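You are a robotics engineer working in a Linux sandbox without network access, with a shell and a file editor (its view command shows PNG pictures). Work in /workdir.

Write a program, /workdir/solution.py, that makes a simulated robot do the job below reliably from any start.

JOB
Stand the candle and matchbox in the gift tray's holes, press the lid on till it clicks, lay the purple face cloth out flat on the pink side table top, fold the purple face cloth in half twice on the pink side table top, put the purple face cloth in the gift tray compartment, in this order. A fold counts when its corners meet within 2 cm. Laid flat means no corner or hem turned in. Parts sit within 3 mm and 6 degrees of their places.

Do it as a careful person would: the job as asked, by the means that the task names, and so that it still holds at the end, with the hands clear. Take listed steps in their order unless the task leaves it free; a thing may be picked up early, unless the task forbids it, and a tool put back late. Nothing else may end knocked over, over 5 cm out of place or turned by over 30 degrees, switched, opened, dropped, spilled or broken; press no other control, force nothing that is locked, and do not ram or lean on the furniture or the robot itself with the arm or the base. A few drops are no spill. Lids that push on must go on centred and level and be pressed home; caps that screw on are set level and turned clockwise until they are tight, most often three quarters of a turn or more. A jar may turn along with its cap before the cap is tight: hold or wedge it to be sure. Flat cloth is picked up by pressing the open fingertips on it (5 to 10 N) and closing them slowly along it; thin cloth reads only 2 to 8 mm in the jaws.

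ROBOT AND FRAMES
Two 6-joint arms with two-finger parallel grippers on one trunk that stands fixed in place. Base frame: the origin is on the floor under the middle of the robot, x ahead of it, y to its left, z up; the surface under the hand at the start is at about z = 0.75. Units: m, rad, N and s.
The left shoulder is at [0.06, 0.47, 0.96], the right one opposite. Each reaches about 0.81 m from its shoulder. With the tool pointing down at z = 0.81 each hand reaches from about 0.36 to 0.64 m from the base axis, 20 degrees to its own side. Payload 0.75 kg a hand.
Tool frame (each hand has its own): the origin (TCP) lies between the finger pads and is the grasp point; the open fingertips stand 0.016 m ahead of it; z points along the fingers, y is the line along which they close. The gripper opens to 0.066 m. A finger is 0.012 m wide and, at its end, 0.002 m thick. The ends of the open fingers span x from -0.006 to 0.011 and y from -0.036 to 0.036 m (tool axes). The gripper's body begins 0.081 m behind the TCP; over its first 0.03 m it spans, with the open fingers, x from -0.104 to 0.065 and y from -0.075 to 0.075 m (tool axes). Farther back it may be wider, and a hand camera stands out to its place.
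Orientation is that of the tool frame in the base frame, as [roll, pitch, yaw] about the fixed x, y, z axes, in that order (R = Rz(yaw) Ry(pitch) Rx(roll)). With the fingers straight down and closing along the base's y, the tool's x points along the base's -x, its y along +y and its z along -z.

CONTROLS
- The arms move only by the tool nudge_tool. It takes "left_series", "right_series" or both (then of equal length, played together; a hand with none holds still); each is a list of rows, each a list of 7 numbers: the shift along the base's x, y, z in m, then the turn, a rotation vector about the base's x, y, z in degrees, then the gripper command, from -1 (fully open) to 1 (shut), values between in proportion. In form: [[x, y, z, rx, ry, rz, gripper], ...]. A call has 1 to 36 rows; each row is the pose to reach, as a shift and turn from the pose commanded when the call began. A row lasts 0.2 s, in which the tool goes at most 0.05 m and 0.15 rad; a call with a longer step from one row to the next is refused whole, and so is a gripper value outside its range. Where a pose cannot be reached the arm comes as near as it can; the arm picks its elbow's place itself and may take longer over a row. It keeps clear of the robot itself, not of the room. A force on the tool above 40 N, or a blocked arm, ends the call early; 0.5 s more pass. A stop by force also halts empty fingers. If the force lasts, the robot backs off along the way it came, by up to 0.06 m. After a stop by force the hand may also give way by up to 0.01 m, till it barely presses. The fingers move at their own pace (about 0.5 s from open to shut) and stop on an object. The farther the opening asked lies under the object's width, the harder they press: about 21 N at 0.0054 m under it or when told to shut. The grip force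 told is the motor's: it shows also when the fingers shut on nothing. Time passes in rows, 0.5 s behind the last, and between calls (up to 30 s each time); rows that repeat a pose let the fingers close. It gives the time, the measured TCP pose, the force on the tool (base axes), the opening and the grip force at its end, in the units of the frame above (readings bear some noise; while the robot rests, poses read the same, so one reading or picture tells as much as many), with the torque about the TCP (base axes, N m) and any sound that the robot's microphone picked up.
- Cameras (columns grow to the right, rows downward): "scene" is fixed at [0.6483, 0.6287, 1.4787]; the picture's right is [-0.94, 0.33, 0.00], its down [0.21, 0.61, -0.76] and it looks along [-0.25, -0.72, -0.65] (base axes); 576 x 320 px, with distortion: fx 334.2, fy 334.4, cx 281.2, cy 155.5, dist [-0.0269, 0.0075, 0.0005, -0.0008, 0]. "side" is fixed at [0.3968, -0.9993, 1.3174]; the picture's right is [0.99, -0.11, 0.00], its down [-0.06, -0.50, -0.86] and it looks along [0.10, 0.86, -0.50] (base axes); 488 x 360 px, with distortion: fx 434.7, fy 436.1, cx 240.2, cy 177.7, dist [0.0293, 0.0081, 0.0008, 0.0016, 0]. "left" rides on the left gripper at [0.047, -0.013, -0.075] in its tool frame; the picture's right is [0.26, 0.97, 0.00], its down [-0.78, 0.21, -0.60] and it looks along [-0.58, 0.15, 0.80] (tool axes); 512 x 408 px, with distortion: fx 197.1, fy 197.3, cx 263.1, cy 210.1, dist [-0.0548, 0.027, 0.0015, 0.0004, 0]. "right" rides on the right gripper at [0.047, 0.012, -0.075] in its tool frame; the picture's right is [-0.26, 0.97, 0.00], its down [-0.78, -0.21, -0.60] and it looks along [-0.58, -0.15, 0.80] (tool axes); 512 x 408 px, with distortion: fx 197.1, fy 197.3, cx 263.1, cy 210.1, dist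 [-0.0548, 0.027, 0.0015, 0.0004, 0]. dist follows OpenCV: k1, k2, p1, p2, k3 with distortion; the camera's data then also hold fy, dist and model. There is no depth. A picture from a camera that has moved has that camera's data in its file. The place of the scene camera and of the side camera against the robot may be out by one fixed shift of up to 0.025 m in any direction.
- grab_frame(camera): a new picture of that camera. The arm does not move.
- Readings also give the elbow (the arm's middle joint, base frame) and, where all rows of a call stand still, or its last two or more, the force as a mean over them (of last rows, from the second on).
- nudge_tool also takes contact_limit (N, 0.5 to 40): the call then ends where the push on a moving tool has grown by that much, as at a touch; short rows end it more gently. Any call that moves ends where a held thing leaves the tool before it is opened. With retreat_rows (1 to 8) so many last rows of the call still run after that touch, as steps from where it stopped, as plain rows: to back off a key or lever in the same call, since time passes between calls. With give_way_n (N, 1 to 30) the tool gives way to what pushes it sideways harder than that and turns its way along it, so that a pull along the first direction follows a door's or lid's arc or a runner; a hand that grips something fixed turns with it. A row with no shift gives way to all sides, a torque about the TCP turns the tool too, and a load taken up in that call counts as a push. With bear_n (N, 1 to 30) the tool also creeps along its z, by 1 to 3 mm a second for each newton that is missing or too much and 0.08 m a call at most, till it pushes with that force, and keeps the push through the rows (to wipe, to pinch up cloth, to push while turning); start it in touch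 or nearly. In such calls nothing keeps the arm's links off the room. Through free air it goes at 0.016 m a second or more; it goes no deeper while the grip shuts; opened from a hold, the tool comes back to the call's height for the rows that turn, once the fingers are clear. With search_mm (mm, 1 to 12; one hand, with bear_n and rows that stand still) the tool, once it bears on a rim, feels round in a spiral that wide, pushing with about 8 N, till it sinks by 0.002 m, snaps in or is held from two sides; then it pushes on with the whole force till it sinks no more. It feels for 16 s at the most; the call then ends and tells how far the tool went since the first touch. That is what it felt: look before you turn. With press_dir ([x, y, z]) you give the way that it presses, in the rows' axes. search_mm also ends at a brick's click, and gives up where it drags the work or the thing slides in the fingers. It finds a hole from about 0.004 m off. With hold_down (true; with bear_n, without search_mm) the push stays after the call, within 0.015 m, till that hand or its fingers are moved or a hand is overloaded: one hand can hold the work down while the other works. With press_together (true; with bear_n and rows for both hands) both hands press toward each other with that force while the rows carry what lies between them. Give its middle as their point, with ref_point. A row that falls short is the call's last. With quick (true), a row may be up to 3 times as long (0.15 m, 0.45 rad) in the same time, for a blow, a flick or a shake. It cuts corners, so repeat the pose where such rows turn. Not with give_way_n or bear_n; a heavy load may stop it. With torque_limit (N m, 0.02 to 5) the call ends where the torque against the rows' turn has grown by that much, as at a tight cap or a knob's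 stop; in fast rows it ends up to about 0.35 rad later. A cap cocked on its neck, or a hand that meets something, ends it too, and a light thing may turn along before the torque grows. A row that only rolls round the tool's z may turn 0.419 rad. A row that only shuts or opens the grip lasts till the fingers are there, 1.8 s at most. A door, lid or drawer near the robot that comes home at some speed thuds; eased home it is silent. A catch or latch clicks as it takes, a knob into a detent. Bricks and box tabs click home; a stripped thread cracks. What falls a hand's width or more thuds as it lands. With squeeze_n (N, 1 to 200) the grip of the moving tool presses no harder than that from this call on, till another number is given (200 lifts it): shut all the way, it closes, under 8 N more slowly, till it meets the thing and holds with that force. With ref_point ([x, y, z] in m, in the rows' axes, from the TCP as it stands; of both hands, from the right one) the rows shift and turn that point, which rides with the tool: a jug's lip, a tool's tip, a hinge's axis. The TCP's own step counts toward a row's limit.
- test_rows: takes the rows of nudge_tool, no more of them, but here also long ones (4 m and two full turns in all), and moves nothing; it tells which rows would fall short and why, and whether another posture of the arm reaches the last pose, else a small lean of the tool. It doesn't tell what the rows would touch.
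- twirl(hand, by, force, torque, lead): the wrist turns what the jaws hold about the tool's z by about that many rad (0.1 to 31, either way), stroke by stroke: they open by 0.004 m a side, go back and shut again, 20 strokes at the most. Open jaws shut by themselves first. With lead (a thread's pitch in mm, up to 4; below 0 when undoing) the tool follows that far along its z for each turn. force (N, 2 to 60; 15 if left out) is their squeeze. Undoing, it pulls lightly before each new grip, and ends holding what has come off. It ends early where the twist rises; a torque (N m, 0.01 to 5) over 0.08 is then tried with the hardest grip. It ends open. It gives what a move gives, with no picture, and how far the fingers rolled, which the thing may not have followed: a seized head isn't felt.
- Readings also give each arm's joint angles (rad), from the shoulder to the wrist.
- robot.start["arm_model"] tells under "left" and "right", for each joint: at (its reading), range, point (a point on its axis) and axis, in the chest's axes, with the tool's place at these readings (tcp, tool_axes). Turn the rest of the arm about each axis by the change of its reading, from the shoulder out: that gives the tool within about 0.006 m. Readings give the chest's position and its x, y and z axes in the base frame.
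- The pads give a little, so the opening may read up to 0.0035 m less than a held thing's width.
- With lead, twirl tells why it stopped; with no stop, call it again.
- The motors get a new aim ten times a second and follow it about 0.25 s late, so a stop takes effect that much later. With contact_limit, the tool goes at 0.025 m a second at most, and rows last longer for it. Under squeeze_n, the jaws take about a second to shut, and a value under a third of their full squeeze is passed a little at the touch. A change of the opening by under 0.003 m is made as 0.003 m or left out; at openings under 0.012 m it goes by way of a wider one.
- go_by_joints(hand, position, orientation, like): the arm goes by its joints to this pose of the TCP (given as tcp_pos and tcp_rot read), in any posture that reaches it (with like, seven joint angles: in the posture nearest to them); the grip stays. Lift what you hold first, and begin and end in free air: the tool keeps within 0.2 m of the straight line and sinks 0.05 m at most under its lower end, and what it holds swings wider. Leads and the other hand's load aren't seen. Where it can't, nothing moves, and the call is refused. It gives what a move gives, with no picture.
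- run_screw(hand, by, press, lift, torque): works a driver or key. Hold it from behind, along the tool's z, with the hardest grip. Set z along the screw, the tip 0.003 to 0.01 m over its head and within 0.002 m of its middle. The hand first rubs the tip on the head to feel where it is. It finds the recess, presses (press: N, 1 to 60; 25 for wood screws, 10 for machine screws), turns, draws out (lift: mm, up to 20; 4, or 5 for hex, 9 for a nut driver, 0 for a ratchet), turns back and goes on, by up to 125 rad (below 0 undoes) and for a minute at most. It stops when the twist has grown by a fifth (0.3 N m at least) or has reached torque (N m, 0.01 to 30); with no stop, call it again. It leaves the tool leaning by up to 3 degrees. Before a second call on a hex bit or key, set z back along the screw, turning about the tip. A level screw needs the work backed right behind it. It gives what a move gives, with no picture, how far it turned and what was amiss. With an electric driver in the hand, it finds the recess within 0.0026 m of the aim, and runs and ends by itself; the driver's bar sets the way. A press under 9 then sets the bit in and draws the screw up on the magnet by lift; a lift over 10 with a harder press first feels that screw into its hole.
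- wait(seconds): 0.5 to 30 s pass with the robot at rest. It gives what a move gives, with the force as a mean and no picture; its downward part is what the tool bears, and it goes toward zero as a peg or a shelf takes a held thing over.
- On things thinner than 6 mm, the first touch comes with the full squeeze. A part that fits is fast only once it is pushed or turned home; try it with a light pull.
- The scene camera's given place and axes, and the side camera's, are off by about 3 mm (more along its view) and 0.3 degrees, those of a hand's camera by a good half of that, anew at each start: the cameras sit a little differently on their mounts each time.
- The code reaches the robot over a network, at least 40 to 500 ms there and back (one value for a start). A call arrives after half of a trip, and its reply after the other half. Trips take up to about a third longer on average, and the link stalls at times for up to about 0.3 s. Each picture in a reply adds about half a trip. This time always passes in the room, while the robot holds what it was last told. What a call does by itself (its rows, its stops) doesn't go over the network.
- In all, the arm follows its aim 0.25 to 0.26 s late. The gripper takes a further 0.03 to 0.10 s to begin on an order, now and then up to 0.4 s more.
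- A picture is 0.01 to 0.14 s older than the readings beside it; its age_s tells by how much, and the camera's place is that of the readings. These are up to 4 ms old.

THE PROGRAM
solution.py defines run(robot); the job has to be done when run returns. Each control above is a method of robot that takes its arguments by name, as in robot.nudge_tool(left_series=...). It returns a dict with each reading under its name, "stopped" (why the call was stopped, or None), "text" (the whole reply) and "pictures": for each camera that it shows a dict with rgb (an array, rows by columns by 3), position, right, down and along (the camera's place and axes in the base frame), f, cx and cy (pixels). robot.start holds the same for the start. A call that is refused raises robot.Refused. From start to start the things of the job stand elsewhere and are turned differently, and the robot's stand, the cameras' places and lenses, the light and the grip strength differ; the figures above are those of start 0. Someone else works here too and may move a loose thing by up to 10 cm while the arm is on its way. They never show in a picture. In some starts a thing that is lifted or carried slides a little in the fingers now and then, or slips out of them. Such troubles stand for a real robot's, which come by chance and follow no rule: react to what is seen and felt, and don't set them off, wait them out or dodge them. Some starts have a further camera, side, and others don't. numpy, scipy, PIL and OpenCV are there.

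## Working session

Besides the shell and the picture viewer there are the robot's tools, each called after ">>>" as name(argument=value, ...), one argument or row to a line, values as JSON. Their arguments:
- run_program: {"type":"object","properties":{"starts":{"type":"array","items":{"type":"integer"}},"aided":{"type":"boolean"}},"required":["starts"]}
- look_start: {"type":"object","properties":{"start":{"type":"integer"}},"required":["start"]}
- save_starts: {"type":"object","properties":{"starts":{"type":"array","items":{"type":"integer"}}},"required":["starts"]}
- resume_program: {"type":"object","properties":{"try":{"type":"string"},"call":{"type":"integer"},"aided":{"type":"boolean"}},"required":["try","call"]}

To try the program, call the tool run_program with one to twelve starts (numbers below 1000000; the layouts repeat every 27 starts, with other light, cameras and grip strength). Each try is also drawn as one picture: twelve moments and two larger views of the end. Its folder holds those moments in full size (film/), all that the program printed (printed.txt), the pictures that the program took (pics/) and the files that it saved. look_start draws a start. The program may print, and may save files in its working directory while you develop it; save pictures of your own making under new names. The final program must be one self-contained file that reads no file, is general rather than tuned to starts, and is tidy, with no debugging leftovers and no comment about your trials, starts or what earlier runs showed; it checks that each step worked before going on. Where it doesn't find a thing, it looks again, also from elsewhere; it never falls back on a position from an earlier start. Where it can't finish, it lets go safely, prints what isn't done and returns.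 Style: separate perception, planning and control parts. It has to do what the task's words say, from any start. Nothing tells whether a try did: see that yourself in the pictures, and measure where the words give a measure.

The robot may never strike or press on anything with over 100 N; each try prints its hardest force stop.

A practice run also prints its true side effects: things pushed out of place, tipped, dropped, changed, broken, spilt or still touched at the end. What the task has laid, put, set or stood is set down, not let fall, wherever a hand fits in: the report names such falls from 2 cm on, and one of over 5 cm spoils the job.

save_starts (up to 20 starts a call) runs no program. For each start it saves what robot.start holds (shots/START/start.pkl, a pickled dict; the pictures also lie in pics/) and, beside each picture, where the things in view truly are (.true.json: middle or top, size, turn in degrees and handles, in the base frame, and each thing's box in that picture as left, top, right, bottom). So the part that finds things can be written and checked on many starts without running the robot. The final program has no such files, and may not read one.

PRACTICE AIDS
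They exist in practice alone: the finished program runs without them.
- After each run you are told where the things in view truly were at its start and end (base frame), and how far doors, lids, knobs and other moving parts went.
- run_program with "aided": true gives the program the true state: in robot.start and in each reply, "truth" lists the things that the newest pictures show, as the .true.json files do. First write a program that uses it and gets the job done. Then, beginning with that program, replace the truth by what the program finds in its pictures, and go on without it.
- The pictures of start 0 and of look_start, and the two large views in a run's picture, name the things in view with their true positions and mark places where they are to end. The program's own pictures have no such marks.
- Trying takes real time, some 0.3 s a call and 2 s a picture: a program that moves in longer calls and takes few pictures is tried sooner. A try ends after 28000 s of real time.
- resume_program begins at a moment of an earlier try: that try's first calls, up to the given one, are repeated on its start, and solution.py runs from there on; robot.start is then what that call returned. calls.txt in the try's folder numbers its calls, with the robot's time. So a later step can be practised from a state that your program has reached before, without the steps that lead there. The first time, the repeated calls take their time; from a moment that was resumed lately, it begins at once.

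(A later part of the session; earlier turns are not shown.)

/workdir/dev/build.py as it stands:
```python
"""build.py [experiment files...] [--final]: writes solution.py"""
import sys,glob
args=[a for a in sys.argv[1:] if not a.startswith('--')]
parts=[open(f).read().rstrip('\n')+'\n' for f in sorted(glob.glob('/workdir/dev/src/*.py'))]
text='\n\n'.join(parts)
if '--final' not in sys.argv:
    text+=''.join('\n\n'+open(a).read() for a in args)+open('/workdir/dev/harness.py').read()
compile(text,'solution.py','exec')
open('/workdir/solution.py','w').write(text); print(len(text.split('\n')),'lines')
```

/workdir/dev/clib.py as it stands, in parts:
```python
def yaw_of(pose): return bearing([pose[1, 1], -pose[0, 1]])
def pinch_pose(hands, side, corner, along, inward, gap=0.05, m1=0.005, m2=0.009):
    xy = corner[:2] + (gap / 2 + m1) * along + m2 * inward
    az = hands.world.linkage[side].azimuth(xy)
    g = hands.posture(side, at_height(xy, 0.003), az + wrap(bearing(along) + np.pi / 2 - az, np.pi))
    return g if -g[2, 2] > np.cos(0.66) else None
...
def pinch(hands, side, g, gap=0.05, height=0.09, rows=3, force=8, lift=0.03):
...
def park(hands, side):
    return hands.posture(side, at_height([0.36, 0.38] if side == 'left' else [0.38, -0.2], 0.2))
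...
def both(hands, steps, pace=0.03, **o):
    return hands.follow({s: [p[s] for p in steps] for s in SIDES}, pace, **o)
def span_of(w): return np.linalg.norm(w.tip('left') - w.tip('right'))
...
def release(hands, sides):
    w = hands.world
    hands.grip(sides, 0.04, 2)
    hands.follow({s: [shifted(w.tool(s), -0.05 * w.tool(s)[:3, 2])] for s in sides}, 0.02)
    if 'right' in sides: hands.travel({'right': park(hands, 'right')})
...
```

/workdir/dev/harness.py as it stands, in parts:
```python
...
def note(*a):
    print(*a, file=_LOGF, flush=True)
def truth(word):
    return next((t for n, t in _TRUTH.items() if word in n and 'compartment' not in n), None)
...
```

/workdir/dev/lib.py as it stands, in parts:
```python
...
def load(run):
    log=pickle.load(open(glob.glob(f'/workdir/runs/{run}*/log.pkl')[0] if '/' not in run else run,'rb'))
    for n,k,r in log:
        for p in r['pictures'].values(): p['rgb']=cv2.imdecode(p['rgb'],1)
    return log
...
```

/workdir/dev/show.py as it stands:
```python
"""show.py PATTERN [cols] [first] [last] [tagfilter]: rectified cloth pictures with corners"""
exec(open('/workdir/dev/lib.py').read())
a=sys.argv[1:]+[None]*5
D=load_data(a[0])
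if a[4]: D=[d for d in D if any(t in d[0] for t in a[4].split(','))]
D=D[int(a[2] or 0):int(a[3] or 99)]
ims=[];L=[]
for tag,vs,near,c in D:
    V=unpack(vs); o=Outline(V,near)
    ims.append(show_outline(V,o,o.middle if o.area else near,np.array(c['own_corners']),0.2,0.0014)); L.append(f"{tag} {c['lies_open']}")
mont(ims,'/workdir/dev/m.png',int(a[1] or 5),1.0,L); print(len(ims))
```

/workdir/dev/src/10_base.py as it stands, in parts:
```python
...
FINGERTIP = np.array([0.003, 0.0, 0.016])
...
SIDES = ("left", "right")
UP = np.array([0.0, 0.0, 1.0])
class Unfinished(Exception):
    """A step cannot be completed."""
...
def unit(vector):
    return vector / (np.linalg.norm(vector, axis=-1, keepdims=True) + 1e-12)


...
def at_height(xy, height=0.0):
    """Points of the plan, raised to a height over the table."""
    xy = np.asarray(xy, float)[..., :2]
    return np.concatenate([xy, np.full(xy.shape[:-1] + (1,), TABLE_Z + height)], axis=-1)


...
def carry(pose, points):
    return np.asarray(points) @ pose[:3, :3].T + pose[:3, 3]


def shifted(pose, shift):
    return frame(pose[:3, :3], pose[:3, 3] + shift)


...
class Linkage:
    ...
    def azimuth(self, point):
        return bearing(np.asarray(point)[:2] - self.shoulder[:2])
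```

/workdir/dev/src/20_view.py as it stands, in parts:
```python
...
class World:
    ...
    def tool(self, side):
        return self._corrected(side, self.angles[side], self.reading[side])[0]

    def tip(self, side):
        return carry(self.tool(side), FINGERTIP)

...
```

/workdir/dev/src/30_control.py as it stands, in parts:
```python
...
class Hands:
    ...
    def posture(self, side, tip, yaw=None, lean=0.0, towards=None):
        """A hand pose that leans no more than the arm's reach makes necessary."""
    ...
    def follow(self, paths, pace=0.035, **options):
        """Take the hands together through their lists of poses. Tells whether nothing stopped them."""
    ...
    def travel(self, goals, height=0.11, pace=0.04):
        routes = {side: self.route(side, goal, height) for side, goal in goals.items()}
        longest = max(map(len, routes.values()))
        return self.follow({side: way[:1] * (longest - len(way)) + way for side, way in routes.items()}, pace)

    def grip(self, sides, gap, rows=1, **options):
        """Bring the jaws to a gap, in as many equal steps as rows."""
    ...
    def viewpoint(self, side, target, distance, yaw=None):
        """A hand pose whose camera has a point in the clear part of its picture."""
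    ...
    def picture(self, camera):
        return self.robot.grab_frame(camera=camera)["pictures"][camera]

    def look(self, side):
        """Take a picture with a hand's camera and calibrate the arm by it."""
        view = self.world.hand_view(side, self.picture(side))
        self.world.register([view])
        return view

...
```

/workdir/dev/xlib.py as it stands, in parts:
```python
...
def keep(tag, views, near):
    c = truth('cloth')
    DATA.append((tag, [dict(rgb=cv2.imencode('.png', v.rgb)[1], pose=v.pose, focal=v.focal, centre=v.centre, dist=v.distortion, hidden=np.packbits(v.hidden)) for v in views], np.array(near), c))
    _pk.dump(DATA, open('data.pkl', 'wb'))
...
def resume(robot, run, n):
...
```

View /workdir/dev/m.png

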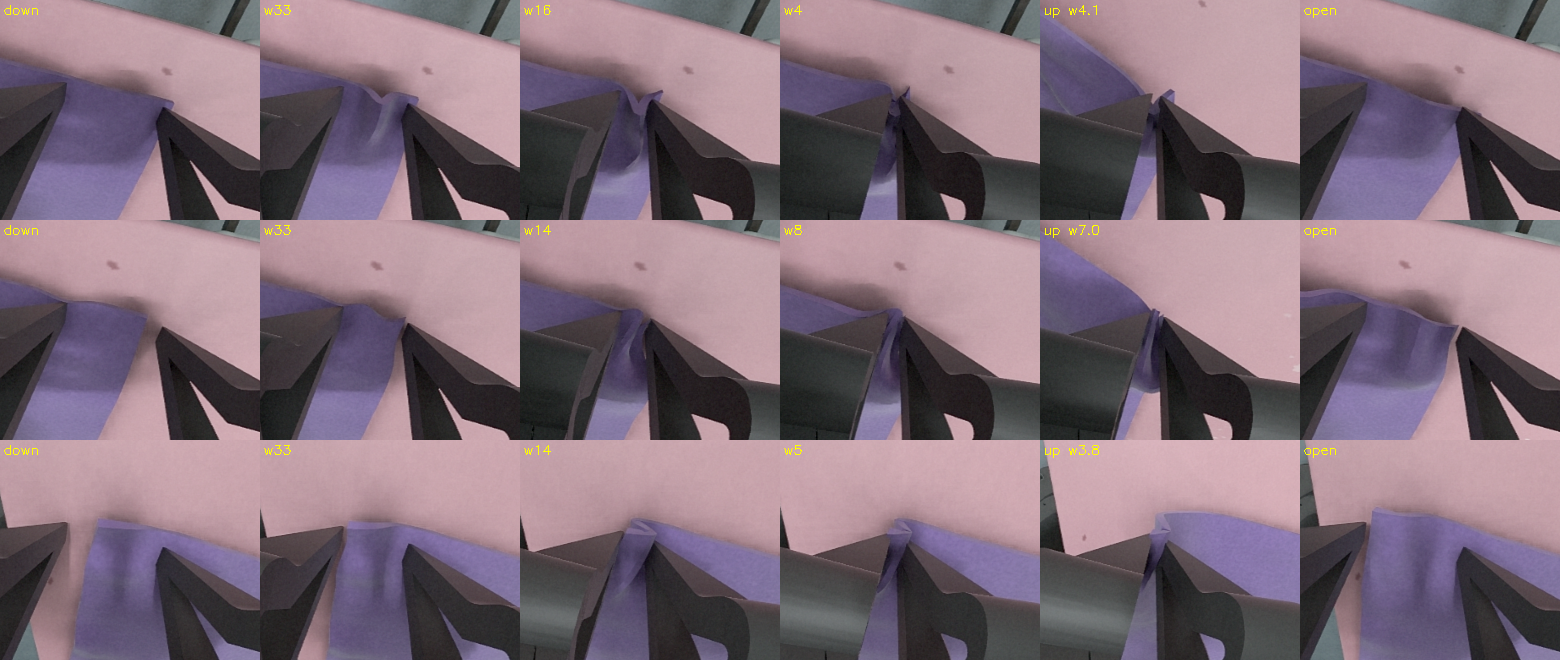

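```bash
cd /workdir; python3 - <<'EOF'
import json,glob,numpy as np
seen={}
for f in sorted(glob.glob('shots/[0-7]/pics/*.true.json')):
    for t in json.load(open(f))['things']:
        if 'centre' in t and 'size' in t and -0.05<t['centre'][1]<0.55 and t['centre'][0]<0.75 and 'candle' not in t['name']: seen[t['name']]=t
for n,t in sorted(seen.items(),key=lambda x:x[1]['centre'][1]): print(n,t['centre'],t['size'],t.get('yaw'),t.get('foot_top_z'))
EOF
cat > dev/e6.py <<'EOF'
def held(hands, s, p, h, yaw):
    p = at_height(p, h)
    return hands.posture(s, p, yaw, 0.3 * np.clip((p[0] - 0.4) / 0.1, 0, 1), hands.world.linkage[s].azimuth(p))
def pair_pinch(hands, T, near, far, gap, m1, m2):
    hands.travel({'left': park(hands, 'left')})
    G = {s: pinch_pose(hands, s, T[near[k]], unit(T[near[1 - k]] - T[near[k]]), unit(T[far[k]] - T[near[k]]), gap, m1, m2) for k, s in enumerate(SIDES)}
    if None in [None if g is None else 1 for g in G.values()]: raise Unfinished('reach')
    if not all(pinch(hands, s, G[s], gap, lift=0.015, rows=2) for s in SIDES): release(hands, SIDES); return None
    return G
def drag(hands, G, span, end):
    P = lambda x, h: {s: held(hands, s, [x, 0.125 + sg * span / 2], h, 0.0) for s, sg in zip(SIDES, (1, -1))}
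    x = np.mean([hands.world.tip(s)[0] for s in SIDES])
    both(hands, [P(x * 0.7 + 0.3 * 0.42, 0.12), P(0.42, 0.32), P(0.257, 0.31), P(0.257, 0.12), P(0.37, 0.04), P(0.52, 0.025), P(0.555, end)], 0.03)
def let_go(hands, gap, away):
    w = hands.world; tips = {s: w.tip(s) for s in SIDES}
    hands.grip(SIDES, gap, 1)
    hands.follow({s: [shifted(w.tool(s), away), shifted(w.tool(s), away + UP * 0.06)] for s in SIDES}, 0.025)
    hands.travel({'right': park(hands, 'right'), 'left': hands.viewpoint('left', at_height([0.43, 0.125]), 0.42)})
    v = hands.look('left'); return v, tips
def pairs(T):
    order = np.argsort(T[:, 0]); near, far = order[:2], order[2:]
    return near[np.argsort(-T[near, 1])], far[np.argsort(-T[far, 1])]
def run(robot):
    w, hands = resume(robot, '011_start12', 162)
    get = lambda: np.array(truth('cloth')['own_corners'])
    T = get()[:, :2]; near, far = pairs(T)
    for m1, end, gap2, away in ((-0.01, 0.012, 0.05, [0, 0, 0.02]), (-0.01, 0.03, 0.05, [0, 0, 0.02]), (-0.01, 0.02, 0.066, [0.02, 0, 0.02]), (-0.01, 0.045, 0.05, [0, 0, 0.02]),
                                (0.005, 0.03, 0.05, [0, 0, 0.02]), (-0.01, 0.02, 0.03, [-0.02, 0, 0.02]), (-0.01, 0.03, 0.05, [0, 0, 0.02])):
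        G = pair_pinch(hands, get()[:, :2], far, near, 0.048, -0.01, 0.006)
        if G is None: hands.picture('scene'); continue
        drag(hands, G, span_of(w) + 0.015, 0.012); v, tips = let_go(hands, 0.05, np.array([0, 0, 0.02])); keep('drag', [v], [0.43, 0.125])
        T = get(); note('DRAG', truth('cloth')['lies_open'], truth('cloth')['top_z'], *(np.round((T[k] - tips[s]) * 1e3) for s, k in zip(SIDES, far)))
        T = T[:, :2]; G = pair_pinch(hands, T, near, far, 0.048, m1, 0.006)
        if G is None: hands.picture('scene'); continue
        run_ = unit(T[far].mean(0) - T[near].mean(0)) * 0.18; hem = unit(T[near[0]] - T[near[1]])
        both(hands, [{s: held(hands, s, carry(G[s], FINGERTIP)[:2] + u * run_ + sg * 0.007 * hem, h, yaw_of(G[s])) for s, sg in zip(SIDES, (1, -1))} for u, h in ((0.15, 0.05), (0.5, 0.08), (0.85, max(end, 0.04)), (1, end))], 0.02)
        v, tips = let_go(hands, gap2, np.array(away)); keep('fold', [v], [0.43, 0.125])
        T2 = get(); note('FOLD', m1, end, gap2, away, *(np.round((T2[k] - tips[s] + UP * (tips[s][2] - 0.75)) * 1e3) for s, k in zip(SIDES, near)), 'slid', np.round((T2[far, :2] - T[far]).ravel() * 1e3))
EOF
python3 dev/build.py dev/xlib.py dev/clib.py dev/e6.py
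```

```text
toy frog [0.702, 0.053, 0.814] [0.052, 0.048, 0.068] -104.0 [0.78, 0.848]
toy mouse [0.708, 0.104, 0.803] [0.036, 0.033, 0.046] -104.0 [0.78, 0.826]
clear display stand [0.734, 0.126, 0.783] [0.196, 0.104, 0.066] -90.0 [0.75, 0.816]
toy duck [0.71, 0.138, 0.792] [0.02, 0.018, 0.024] -98.0 [0.78, 0.804]
toy crab [0.698, 0.176, 0.797] [0.028, 0.026, 0.034] -98.0 [0.78, 0.814]
toy lamb [0.698, 0.212, 0.796] [0.024, 0.022, 0.031] -98.0 [0.78, 0.811]
pink bauble [0.655, 0.28, 0.785] [0.032, 0.032, 0.03] -90.0 [0.77, 0.8]
1207 lines
```

>>> resume_program(
  try="011_start12",
  call=162,
  aided=true,
)

```text
start 12: the program ran to its end; ended at 345 s after 1 calls; force stops 0; side effects: none; picture: runs/013_start12/film.png
truly, at the start (base frame, m): lavender tin candle middle [0.64, -0.086, 0.776], turned -71.0 degrees; teal matchbox middle [0.347, -0.428, 0.768], turned -59.0 degrees; gold tin lid middle [0.588, -0.286, 0.758], turned -105.0 degrees; purple face cloth middle [0.577, -0.506, 0.771], its own corners [[0.577, -0.429, 0.753], [0.525, -0.514, 0.753], [0.612, -0.644, 0.753], [0.648, -0.421, 0.754]], 34% lying open; pink side table top top [0.533, -0.058, 0.75], turned -90.0 degrees; gift tray compartment top [0.412, -0.141, 0.755], turned -90.0 degrees; curled wax shaving middle [0.413, 0.596, 0.751], turned 50.0 degrees; curled wax shaving middle [0.415, 0.586, 0.751], turned 45.0 degrees; pink glass bead middle [0.444, 0.567, 0.757], turned -50.0 degrees; curled wax shaving middle [0.421, 0.58, 0.751], turned 47.0 degrees; curled wax shaving middle [0.41, 0.611, 0.751], turned 33.0 degrees; curled wax shaving middle [0.405, 0.567, 0.751], turned 0.0 degrees; curled wax shaving middle [0.388, 0.568, 0.751], turned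 105.0 degrees; curled wax shaving middle [0.378, 0.579, 0.751], turned -2.0 degrees; curled wax shaving middle [0.402, 0.618, 0.751], turned 21.0 degrees; curled wax shaving middle [0.379, 0.568, 0.751], turned 81.0 degrees
truly, at the end (base frame, m): lavender tin candle middle [0.64, -0.086, 0.776], turned -71.0 degrees; teal matchbox middle [0.347, -0.428, 0.768], turned -59.0 degrees; gold tin lid middle [0.588, -0.286, 0.758], turned -105.0 degrees; purple face cloth middle [0.437, 0.123, 0.753], its own corners [[0.564, -0.025, 0.753], [0.582, 0.249, 0.759], [0.306, 0.27, 0.754], [0.298, -0.002, 0.768]], 99% lying open; pink side table top top [0.533, -0.058, 0.75], turned -90.0 degrees; gift tray compartment top [0.422, -0.198, 0.755], turned -105.0 degrees; wooden gift tray middle [0.412, -0.236, 0.762], turned -105.0 degrees; small film bag middle [0.494, 0.506, 0.752]; curled wax shaving middle [0.405, 0.567, 0.751], turned 0.0 degrees; curled wax shaving middle [0.419, 0.566, 0.751], turned 38.0 degrees; pink glass bead middle [0.444, 0.567, 0.757], turned -50.0 degrees; pink table drawer middle [0.427, 0.387, 0.675], slid to 0.0 (shut 0.0, open 0.21); steel tweezers middle [0.318, 0.592, 0.754], turned 1.0 degrees; purple glass bead middle [0.478, 0.574, 0.756], turned 50.0 degrees; black resin bow middle [0.495, 0.586, 0.752], turned 10.0 degrees; snow globe middle [0.67, 0.475, 0.894], turned -90.0 degrees
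truly, parts that move: pink table drawer slides from 0 (shut) to 210 (open) mm: 0 at the start, 0 to 0 on the way, 0 at the end; clear craft case lid turns from 0 (shut) to 170 (open) degrees: -0 at the start, -0 to -0 on the way, -0 at the end; bright pink case lid turns from 0 (shut) to 170 (open) degrees: 0 at the start, 0 to 0 on the way, 0 at the end
Traceback (most recent call last):
  File "solution.py", line 1202, in run
    _main(spy)
    ~~~~~^^^^^
  File "solution.py", line 1150, in run
    G = pair_pinch(hands, get()[:, :2], far, near, 0.048, -0.01, 0.006)
  File "solution.py", line 1128, in pair_pinch
    if None in [None if g is None else 1 for g in G.values()]: raise Unfinished('reach')
                                                               ^^^^^^^^^^^^^^^^^^^^^^^^^
<run_path>.Unfinished: reach

calls 1 real 4
```

```bash
cd /workdir; grep -E "^(DRAG|FOLD)|STOP" runs/013*/trace.txt | cut -c1-200;  grep ^PINCH runs/013*/trace.txt | awk '{printf "%s ",$NF*1000}'; sed -i 's/o.middle if o.area else near,np.array(c\[.own_corners.\]),0.2,0.0014/o.middle if o.area else near,np.array(c["own_corners"]),0.18,0.0017/' dev/show.py; python3 dev/show.py '013*' 7
```

```text
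Traceback (most recent call last):
  File "/workdir/dev/show.py", line 11, in <module>
    mont(ims,'/workdir/dev/m.png',int(a[1] or 5),1.0,L); print(len(ims))
    ~~~~^^^^^^^^^^^^^^^^^^^^^^^^^^^^^^^^^^^^^^^^^^^^^^^
  File "/workdir/dev/mont.py", line 5, in mont
    h=max(i.shape[0] for i in ims);w=max(i.shape[1] for i in ims)
ValueError: max() iterable argument is empty
```

View /workdir/dev/m.png

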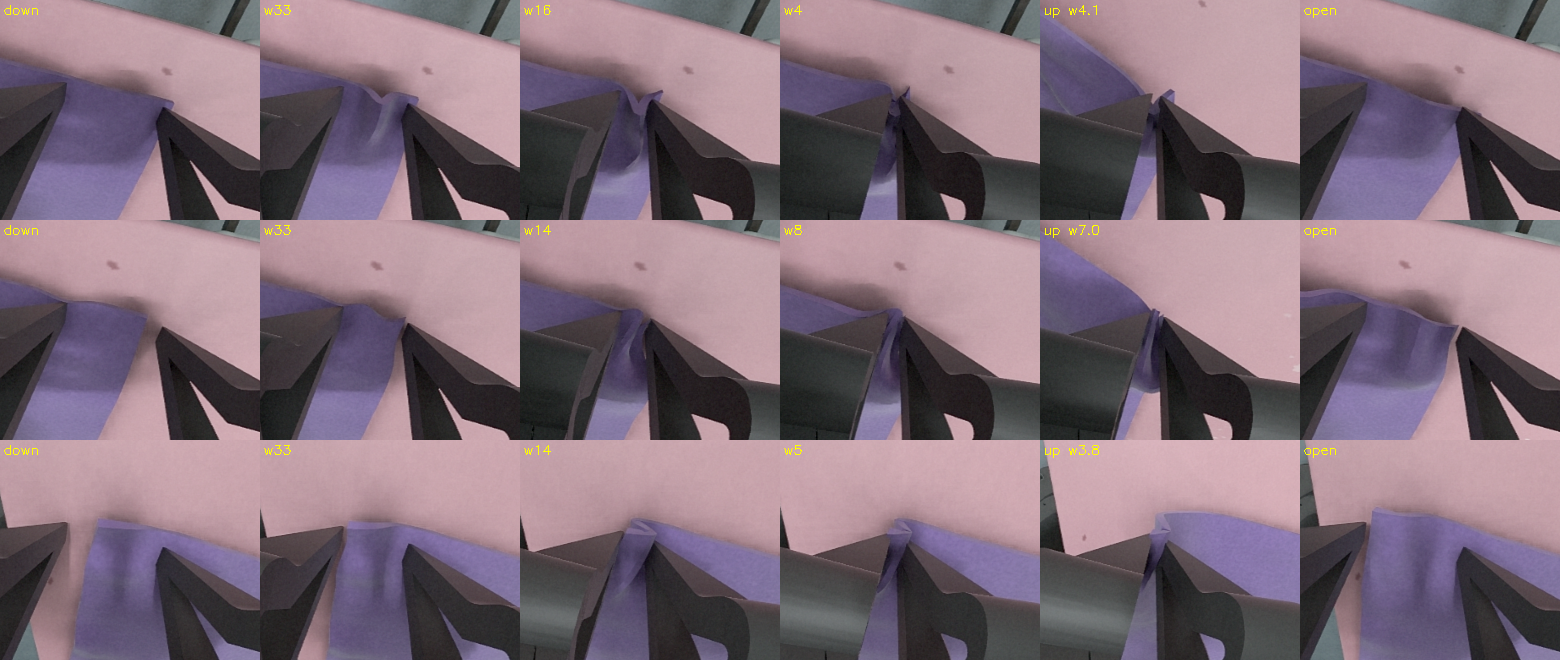

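```bash
cd /workdir; ls dev dev/src runs; wc -l dev/src/* dev/*.py; cat dev/src/10_base.py
```

```text
dev:
ba.pkl
build.py
cal.pkl
clib.py
e1.py
e2.py
e3.py
e4.py
e5.py
e6.py
explib.py
geo0.py
harness.py
layouts.png
lib.py
m.png
m2.png
mont.py
parts.pkl
show.py
snaps.py
src
summ.py
summ2.py
t1.py
t10.py
t11.py
t12.py
t13.py
t14.py
t15.py
t16.py
t17.py
t18.py
t19.py
t2.py
t20.py
t21.py
t22.py
t23.py
t3.py
t4.py
t5.py
t6.py
t7.py
t8.py
t9.py
xlib.py

dev/src:
10_base.py
20_view.py
22_parts.py
24_cloth.py
30_control.py

runs:
003_start0
004_start0
004_start2
004_start8
005_start1
005_start22
005_start8
006_start3
006_start4
006_start5
007_start0
007_start1
007_start2
007_start3
007_start4
007_start5
008_start2
008_start5
009_start2
009_start7
010_start2
010_start7
010_start9
011_start12
011_start2
011_start7
011_start9
012_start12
013_start12
   163 dev/src/10_base.py
   418 dev/src/20_view.py
   132 dev/src/22_parts.py
    77 dev/src/24_cloth.py
   151 dev/src/30_control.py
     9 dev/build.py
   122 dev/clib.py
    28 dev/e1.py
    55 dev/e2.py
    18 dev/e3.py
    31 dev/e4.py
    21 dev/e5.py
    38 dev/e6.py
    47 dev/explib.py
    70 dev/geo0.py
    47 dev/harness.py
    65 dev/lib.py
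    15 dev/mont.py
    11 dev/show.py
     9 dev/snaps.py
     9 dev/summ.py
    31 dev/summ2.py
    18 dev/t1.py
    10 dev/t10.py
    27 dev/t11.py
    20 dev/t12.py
     9 dev/t13.py
    15 dev/t14.py
    12 dev/t15.py
    16 dev/t16.py
    17 dev/t17.py
    22 dev/t18.py
    15 dev/t19.py
    25 dev/t2.py
    33 dev/t20.py
    24 dev/t21.py
    25 dev/t22.py
    34 dev/t23.py
    35 dev/t3.py
    16 dev/t4.py
    13 dev/t5.py
    24 dev/t6.py
    18 dev/t7.py
    52 dev/t8.py
    25 dev/t9.py
    49 dev/xlib.py
  2121 total
"""Pack a gift tray with two arms: candle, matchbox, lid, then a flattened and folded face cloth.

The file has four parts: geometry, perception, control and planning. The motors' readings are a
few degrees out, so every hand picture is also used to calibrate its arm against the edges of the
table and the tray. Planning and control work in these corrected poses (4 x 4 matrices, base frame).
"""
from dataclasses import dataclass

import cv2
import numpy as np
from scipy.ndimage import gaussian_filter1d, map_coordinates, maximum_filter1d
from scipy.spatial.transform import Rotation

# Sizes of the things, in metres. The tray's frame has its y towards the compartment.
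TABLE_Z = 0.75
TABLE_HALF = np.array([0.2605, 0.61])
TRAY_HALF = np.array([0.1025, 0.1416])
TRAY_HEIGHT = 0.0243
TRAY_FLOOR = 0.005
ROUND_HOLE = np.array([0.0427, -0.0973])
SLOT = np.array([-0.0562, -0.0975])
COMPARTMENT = np.array([0.0, 0.039])
COMPARTMENT_HALF = 0.095
CLOTH_SIDE = 0.27
CLOTH_THICKNESS = 0.004

# The gripper, in its tool frame. A finger's outline is given for zero opening: both corners of
# its tip and a point on each of the two edges that lead back from them.
FULL_OPENING = 0.066
FINGERTIP = np.array([0.003, 0.0, 0.016])
FINGER_OUTLINE = np.array([[8.25, 0.62, 17.96], [-0.64, -0.5, 14.93],
                           [18.75, 18.47, -29.87], [-17.28, 4.18, -30.08]]) / 1000
SIDES = ("left", "right")
UP = np.array([0.0, 0.0, 1.0])


class Unfinished(Exception):
    """A step cannot be completed."""


# ======================================================================================
# Geometry
# ======================================================================================

def unit(vector):
    return vector / (np.linalg.norm(vector, axis=-1, keepdims=True) + 1e-12)


def heading(angle):
    return np.array([np.cos(angle), np.sin(angle)])


def bearing(vector):
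    return np.arctan2(vector[1], vector[0])


def wrap(angle, period=2 * np.pi):
    return (angle + period / 2) % period - period / 2


def at_height(xy, height=0.0):
    """Points of the plan, raised to a height over the table."""
    xy = np.asarray(xy, float)[..., :2]
    return np.concatenate([xy, np.full(xy.shape[:-1] + (1,), TABLE_Z + height)], axis=-1)


def turn(rotvec):
    return cv2.Rodrigues(np.asarray(rotvec, float))[0]


def rotvec_of(matrix):
    return Rotation.from_matrix(matrix[:3, :3]).as_rotvec()


def frame(rotation=np.eye(3), origin=(0, 0, 0)):
    pose = np.eye(4)
    pose[:3, :3], pose[:3, 3] = rotation, origin
    return pose


def invert(pose):
    return frame(pose[:3, :3].T, -pose[:3, :3].T @ pose[:3, 3])


def carry(pose, points):
    return np.asarray(points) @ pose[:3, :3].T + pose[:3, 3]


def shifted(pose, shift):
    return frame(pose[:3, :3], pose[:3, 3] + shift)


def twisted(pose, twist):
    """The pose shifted by twist[:3] and turned about its own origin by twist[3:]."""
    return frame(turn(twist[3:]) @ pose[:3, :3], pose[:3, 3] + twist[:3])


def twist_between(start, end):
    return np.r_[end[:3, 3] - start[:3, 3], rotvec_of(end[:3, :3] @ start[:3, :3].T)]


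def on_table(x, y, yaw):
    return frame(turn(UP * yaw), (x, y, TABLE_Z))


def rectangle(half):
    return np.array([[-1, -1], [1, -1], [1, 1], [-1, 1]]) * np.asarray(half, float)


def hand_pose(tip, yaw, lean=0.0, towards=None):
    """Tool pose with the fingertips at tip, pointing down and leaning towards a bearing.

    The hand's camera looks along the yaw, and the jaws close across it.
    """
    axis = np.r_[heading((yaw if towards is None else towards) - np.pi / 2), 0]
    rotation = turn(axis * lean) @ turn(UP * yaw) @ np.diag([-1.0, 1.0, -1.0])
    return frame(rotation, np.asarray(tip) - rotation @ FINGERTIP)


class Linkage:
    """Kinematics of one arm."""

    def __init__(self, model, chest):
        self.real = np.any(model["axis"], axis=1)
        self.zero = np.array(model["at"])[self.real]
        self.limits = np.array(model["range"])[self.real]
        self.axes = unit(np.array(model["axis"])[self.real]) @ chest[:3, :3].T
        self.points = carry(chest, np.array(model["point"])[self.real])
        axes = Rotation.from_matrix(np.transpose(model["tool_axes"])).as_matrix()
        self.tool = chest @ frame(axes, model["tcp"])
        self.shoulder = self.points[1]

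    def forward(self, angles):
        """Tool pose, its Jacobian and the joints' places."""
        pose, axes, points = np.eye(4), [], []
        for axis, point, angle in zip(self.axes, self.points, angles - self.zero):
            axes.append(pose[:3, :3] @ axis)
            points.append(carry(pose, point))
            rotation = turn(axis * angle)
            pose = pose @ frame(rotation, point - rotation @ point)
        pose, axes, points = pose @ self.tool, np.array(axes), np.array(points)
        return pose, np.r_[np.cross(axes, pose[:3, 3] - points).T, axes.T], points

    def inverse(self, pose, angles):
        """Joint angles for a pose, found from nearby ones."""
        for _ in range(25):
            now, jacobian, _ = self.forward(angles)
            error = twist_between(now, pose)
            if np.linalg.norm(error) < 2e-4:
                break
            step = np.linalg.solve(jacobian.T @ jacobian + 2e-4 * np.eye(6), jacobian.T @ error)
            angles = np.clip(angles + step / max(1, np.abs(step).max() / 0.5), *self.limits.T)
        return angles

    def stretch(self, pose):
        """Distance from the shoulder to the wrist that a tool pose needs."""
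        wrist = carry(pose @ invert(self.tool), self.points[4])
        return np.linalg.norm(wrist - self.shoulder)

    def azimuth(self, point):
        return bearing(np.asarray(point)[:2] - self.shoulder[:2])
```

```bash
cd /workdir; cat dev/src/30_control.py; cat dev/xlib.py
```

```text
# ======================================================================================
# Control
# ======================================================================================

def in_steps(tracks, shift, angle):
    """Lists of poses, filled in alike so that no step is longer than a shift or an angle."""
    filled = [track[:1] for track in tracks]
    for legs in zip(*(zip(track, track[1:]) for track in tracks)):
        twists = np.array([twist_between(*leg) for leg in legs])
        count = int((np.linalg.norm(twists.reshape(-1, 2, 3), axis=2) / [shift, angle]).max()) + 1
        for poses, (start, _), twist in zip(filled, legs, twists):
            poses += [twisted(start, twist * (k + 1) / count) for k in range(count)]
    return filled


class Hands:
    """Moves the arms to corrected poses, takes pictures and keeps the world up to date."""

    LONGEST = 0.59
    FRICTION = np.array([3.5, 13, 9.5, 3.5, 5, 6.5]) / 1000

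    def __init__(self, robot, world):
        self.robot, self.world, self.reply = robot, world, robot.start
        self.gap = {side: FULL_OPENING for side in SIDES}
        self.lag = {side: np.zeros(6) for side in SIDES}

    def posture(self, side, tip, yaw=None, lean=0.0, towards=None):
        """A hand pose that leans no more than the arm's reach makes necessary."""
        linkage = self.world.linkage[side]
        yaw = linkage.azimuth(tip) if yaw is None else yaw
        for lean in np.arange(lean, max(lean, 0.9) + 0.01, 0.02):
            pose = hand_pose(tip, yaw, lean, towards)
            if self.reaches(side, pose):
                break
        return pose

    def reaches(self, side, pose):
        return self.world.linkage[side].stretch(pose) < self.LONGEST

    def _nudge(self, series, **options):
        self.reply = self.robot.nudge_tool(**{side + "_series": rows for side, rows in series.items()}, **options)
        self.world.take_readings(self.reply)
        if self.reply["stopped"] or "bear_n" in options:
            self.lag.update({side: np.zeros(6) for side in series})
        return self.reply

    def _row(self, side, twist=np.zeros(6)):
        grip = np.clip(1 - 2 * self.gap[side] / FULL_OPENING, -1, 1)
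        return [float(value) for value in np.r_[twist[:3], np.degrees(twist[3:]), grip]]

    def _aims(self, side, poses):
        """What to command for each pose: its reading, led by the lag that friction gives each joint."""
        linkage, lag = self.world.linkage[side], self.lag[side]
        angles = last = linkage.inverse(poses[0], self.world.angles[side])
        aims = []
        for pose in poses:
            reading, angles = self.world.reading_for(side, pose, angles)
            moved = np.abs(angles - last) > 0.001
            lag, last = np.where(moved, np.sign(angles - last) * self.FRICTION, lag), np.where(moved, angles, last)
            aims.append(twisted(reading, linkage.forward(angles)[1] @ lag))
        self.lag[side] = lag
        return aims

    def follow(self, paths, pace=0.035, **options):
        """Take the hands together through their lists of poses. Tells whether nothing stopped them."""
        sides = list(paths)
        tracks = in_steps([[self.world.tool(side)] + list(paths[side]) for side in sides], pace, 0.12)
        tracks = in_steps([self._aims(side, track) for side, track in zip(sides, tracks)], 0.049, 0.147)
        while len(tracks[0]) > 1:
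            twists = np.array([[twist_between(track[0], pose) for pose in track[1:37]] for track in tracks])
            count = np.sum(np.maximum.accumulate(np.linalg.norm(twists[..., 3:], axis=2).max(axis=0)) < 2.9)
            series = {side: [self._row(side, twist) for twist in rows[:count]] for side, rows in zip(sides, twists)}
            if self._nudge(series, **options)["stopped"]:
                return False
            tracks = [track[count:] for track in tracks]
        return True

    def miss(self, side, pose):
        """How far the hand is from a pose, with a turn counted as the shift it makes 4 cm away."""
        twist = twist_between(self.world.tool(side), pose)
        return np.hypot(np.linalg.norm(twist[:3]), 0.04 * np.linalg.norm(twist[3:]))

    def settle(self, goals, within=0.0015, tries=3):
        """Move to poses, and correct for what the soft joints fall short."""
        for _ in range(tries):
            paths = {side: [pose] for side, pose in goals.items() if self.miss(side, pose) > within}
            if not paths or not self.follow(paths, 0.02):
                break

    def route(self, side, goal, height):
        """Poses that lead up to a height over the table, across, and down to a goal."""
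        linkage, now = self.world.linkage[side], self.world.tool(side)
        ends = [shifted(pose, UP * max(0, TABLE_Z + height - carry(pose, FINGERTIP)[2])) for pose in (now, goal)]
        tips = [carry(pose, FINGERTIP) for pose in ends]
        yaws = [bearing([pose[1, 1], -pose[0, 1]]) for pose in ends]
        rolls = [wrap(yaw - linkage.azimuth(tip)) for yaw, tip in zip(yaws, tips)]
        middle = np.mean(tips, axis=0)
        halfway = frame(turn(UP * (np.mean(rolls) - rolls[0] + linkage.azimuth(middle) - linkage.azimuth(tips[0])))
                        @ now[:3, :3], np.mean(ends, axis=0)[:3, 3])
        way = ends[:1] + [halfway] * int(abs(rolls[1] - rolls[0]) > 2) + ends[1:]
        return [self._within_reach(side, pose) for pose in way] + [goal]

    def _within_reach(self, side, pose):
        linkage = self.world.linkage[side]
        excess = max(0, linkage.stretch(pose) - self.LONGEST - 0.005)
        return shifted(pose, -1.1 * excess * np.r_[heading(linkage.azimuth(pose[:3, 3])), 0])

    def travel(self, goals, height=0.11, pace=0.04):
        routes = {side: self.route(side, goal, height) for side, goal in goals.items()}
        longest = max(map(len, routes.values()))
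        return self.follow({side: way[:1] * (longest - len(way)) + way for side, way in routes.items()}, pace)

    def grip(self, sides, gap, rows=1, **options):
        """Bring the jaws to a gap, in as many equal steps as rows."""
        series, start = {side: [] for side in sides}, dict(self.gap)
        for share in np.linspace(0, 1, rows + 1)[1:]:
            for side in sides:
                self.gap[side] = start[side] + share * (gap - start[side])
                series[side].append(self._row(side))
        return self._nudge(series, **options)

    def press(self, side, force, seconds=1.0, **options):
        """Creep straight down and bear on what is there."""
        rows = [self._row(side)] * int(np.ceil(seconds / 0.2))
        return self._nudge({side: rows}, bear_n=force, press_dir=[0, 0, -1], **options)

    def viewpoint(self, side, target, distance, yaw=None):
        """A hand pose whose camera has a point in the clear part of its picture."""
        mount = self.world.mount[side]
        spot = carry(mount, distance * unit(np.array([0.0, -0.55, 1.0])))
        yaw = self.world.linkage[side].azimuth(target) if yaw is None else yaw
        for lean in np.arange(0, 1.0, 0.04):
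            rotation = hand_pose(target, yaw, lean)[:3, :3]
            pose = frame(rotation, target - rotation @ spot)
            if self.reaches(side, pose):
                break
        return pose

    def picture(self, camera):
        return self.robot.grab_frame(camera=camera)["pictures"][camera]

    def look(self, side):
        """Take a picture with a hand's camera and calibrate the arm by it."""
        view = self.world.hand_view(side, self.picture(side))
        self.world.register([view])
        return view

    def look_at(self, side, target, distance, yaw=None):
        self.travel({side: self.viewpoint(side, target, distance, yaw)})
        return self.look(side)

def startup(robot):
    w = World(robot.start); hands = Hands(robot, w); s = robot.start
    first = [w.hand_view(h, s['pictures'][h]) for h in SIDES]
    views = [View(s['pictures']['scene'])] + first
    w.find_table(views); w.find_tray(views)
    hands.travel({'left': hands.viewpoint('left', w.in_tray([0, 0.12]), 0.33), 'right': hands.viewpoint('right', w.in_tray([0.0, -0.2]), 0.4)})
    second = [w.hand_view(h, hands.picture(h)) for h in SIDES]
    note('calibrate', w.calibrate(first + second))
    for v in second: w.register([v])
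    note('orient', w.orient_tray(second[1]), w.state[30:], truth('tray'))
    hands.travel({'left': hands.posture('left', np.array([0.38, 0.33, 0.98])), 'right': hands.viewpoint('right', w.in_tray([0.17, -0.02]), 0.4)})
    hands.look('right'); note(w.state[30:])
    return w, hands
DATA = []
def cloth_truth(hands=None, tag='', cam='scene'):
    if hands: hands.picture(cam)
    c = truth('cloth')
    note('CLOTH', tag, c['lies_open'], c['top_z'], c['own_corners'])
    return np.array(c['own_corners'])
def keep(tag, views, near):
    c = truth('cloth')
    DATA.append((tag, [dict(rgb=cv2.imencode('.png', v.rgb)[1], pose=v.pose, focal=v.focal, centre=v.centre, dist=v.distortion, hidden=np.packbits(v.hidden)) for v in views], np.array(near), c))
    _pk.dump(DATA, open('data.pkl', 'wb'))
class _Replay:
    def __init__(s, log): s.log, s.n, s.start = log, 0, log[0][2]
    def __getattr__(s, name):
        def call(**kw):
            s.n += 1; return s.log[s.n][2]
        return call
def resume(robot, run, n):
    log = _pk.load(open(f'/workdir/runs/{run}/log.pkl', 'rb'))
    for _, _, r in log:
        for p in r['pictures'].values(): p['rgb'] = cv2.imdecode(p['rgb'], 1)
        for t in r.get('truth', []) or []: _TRUTH.setdefault(t['name'], t)
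    rp = _Replay(log); w, hands = startup(rp)
    for name, kw, r in log[rp.n + 1:n + 1]:
        for t in r.get('truth', []) or []: _TRUTH[t['name']] = t
        if name == 'nudge_tool':
            w.take_readings(r)
            for s in SIDES:
                if s + '_series' in kw: hands.gap[s] = (1 - kw[s + '_series'][-1][6]) / 2 * FULL_OPENING
        elif kw.get('camera') in SIDES: w.register([w.hand_view(kw['camera'], r['pictures'][kw['camera']])])
    hands.robot = robot; robot.start = log[0][2]
    return w, hands
def snap(hands, cam, tag):
    p = hands.picture(cam); w = hands.world
    SNAPS.append((tag, cam, cv2.imencode('.png', np.ascontiguousarray(p['rgb'][..., ::-1]))[1], View(p).project(np.array([w.tip(s) for s in SIDES])), truth('cloth')))
    _pk.dump(SNAPS, open('snaps.pkl', 'wb'))
SNAPS = []
```

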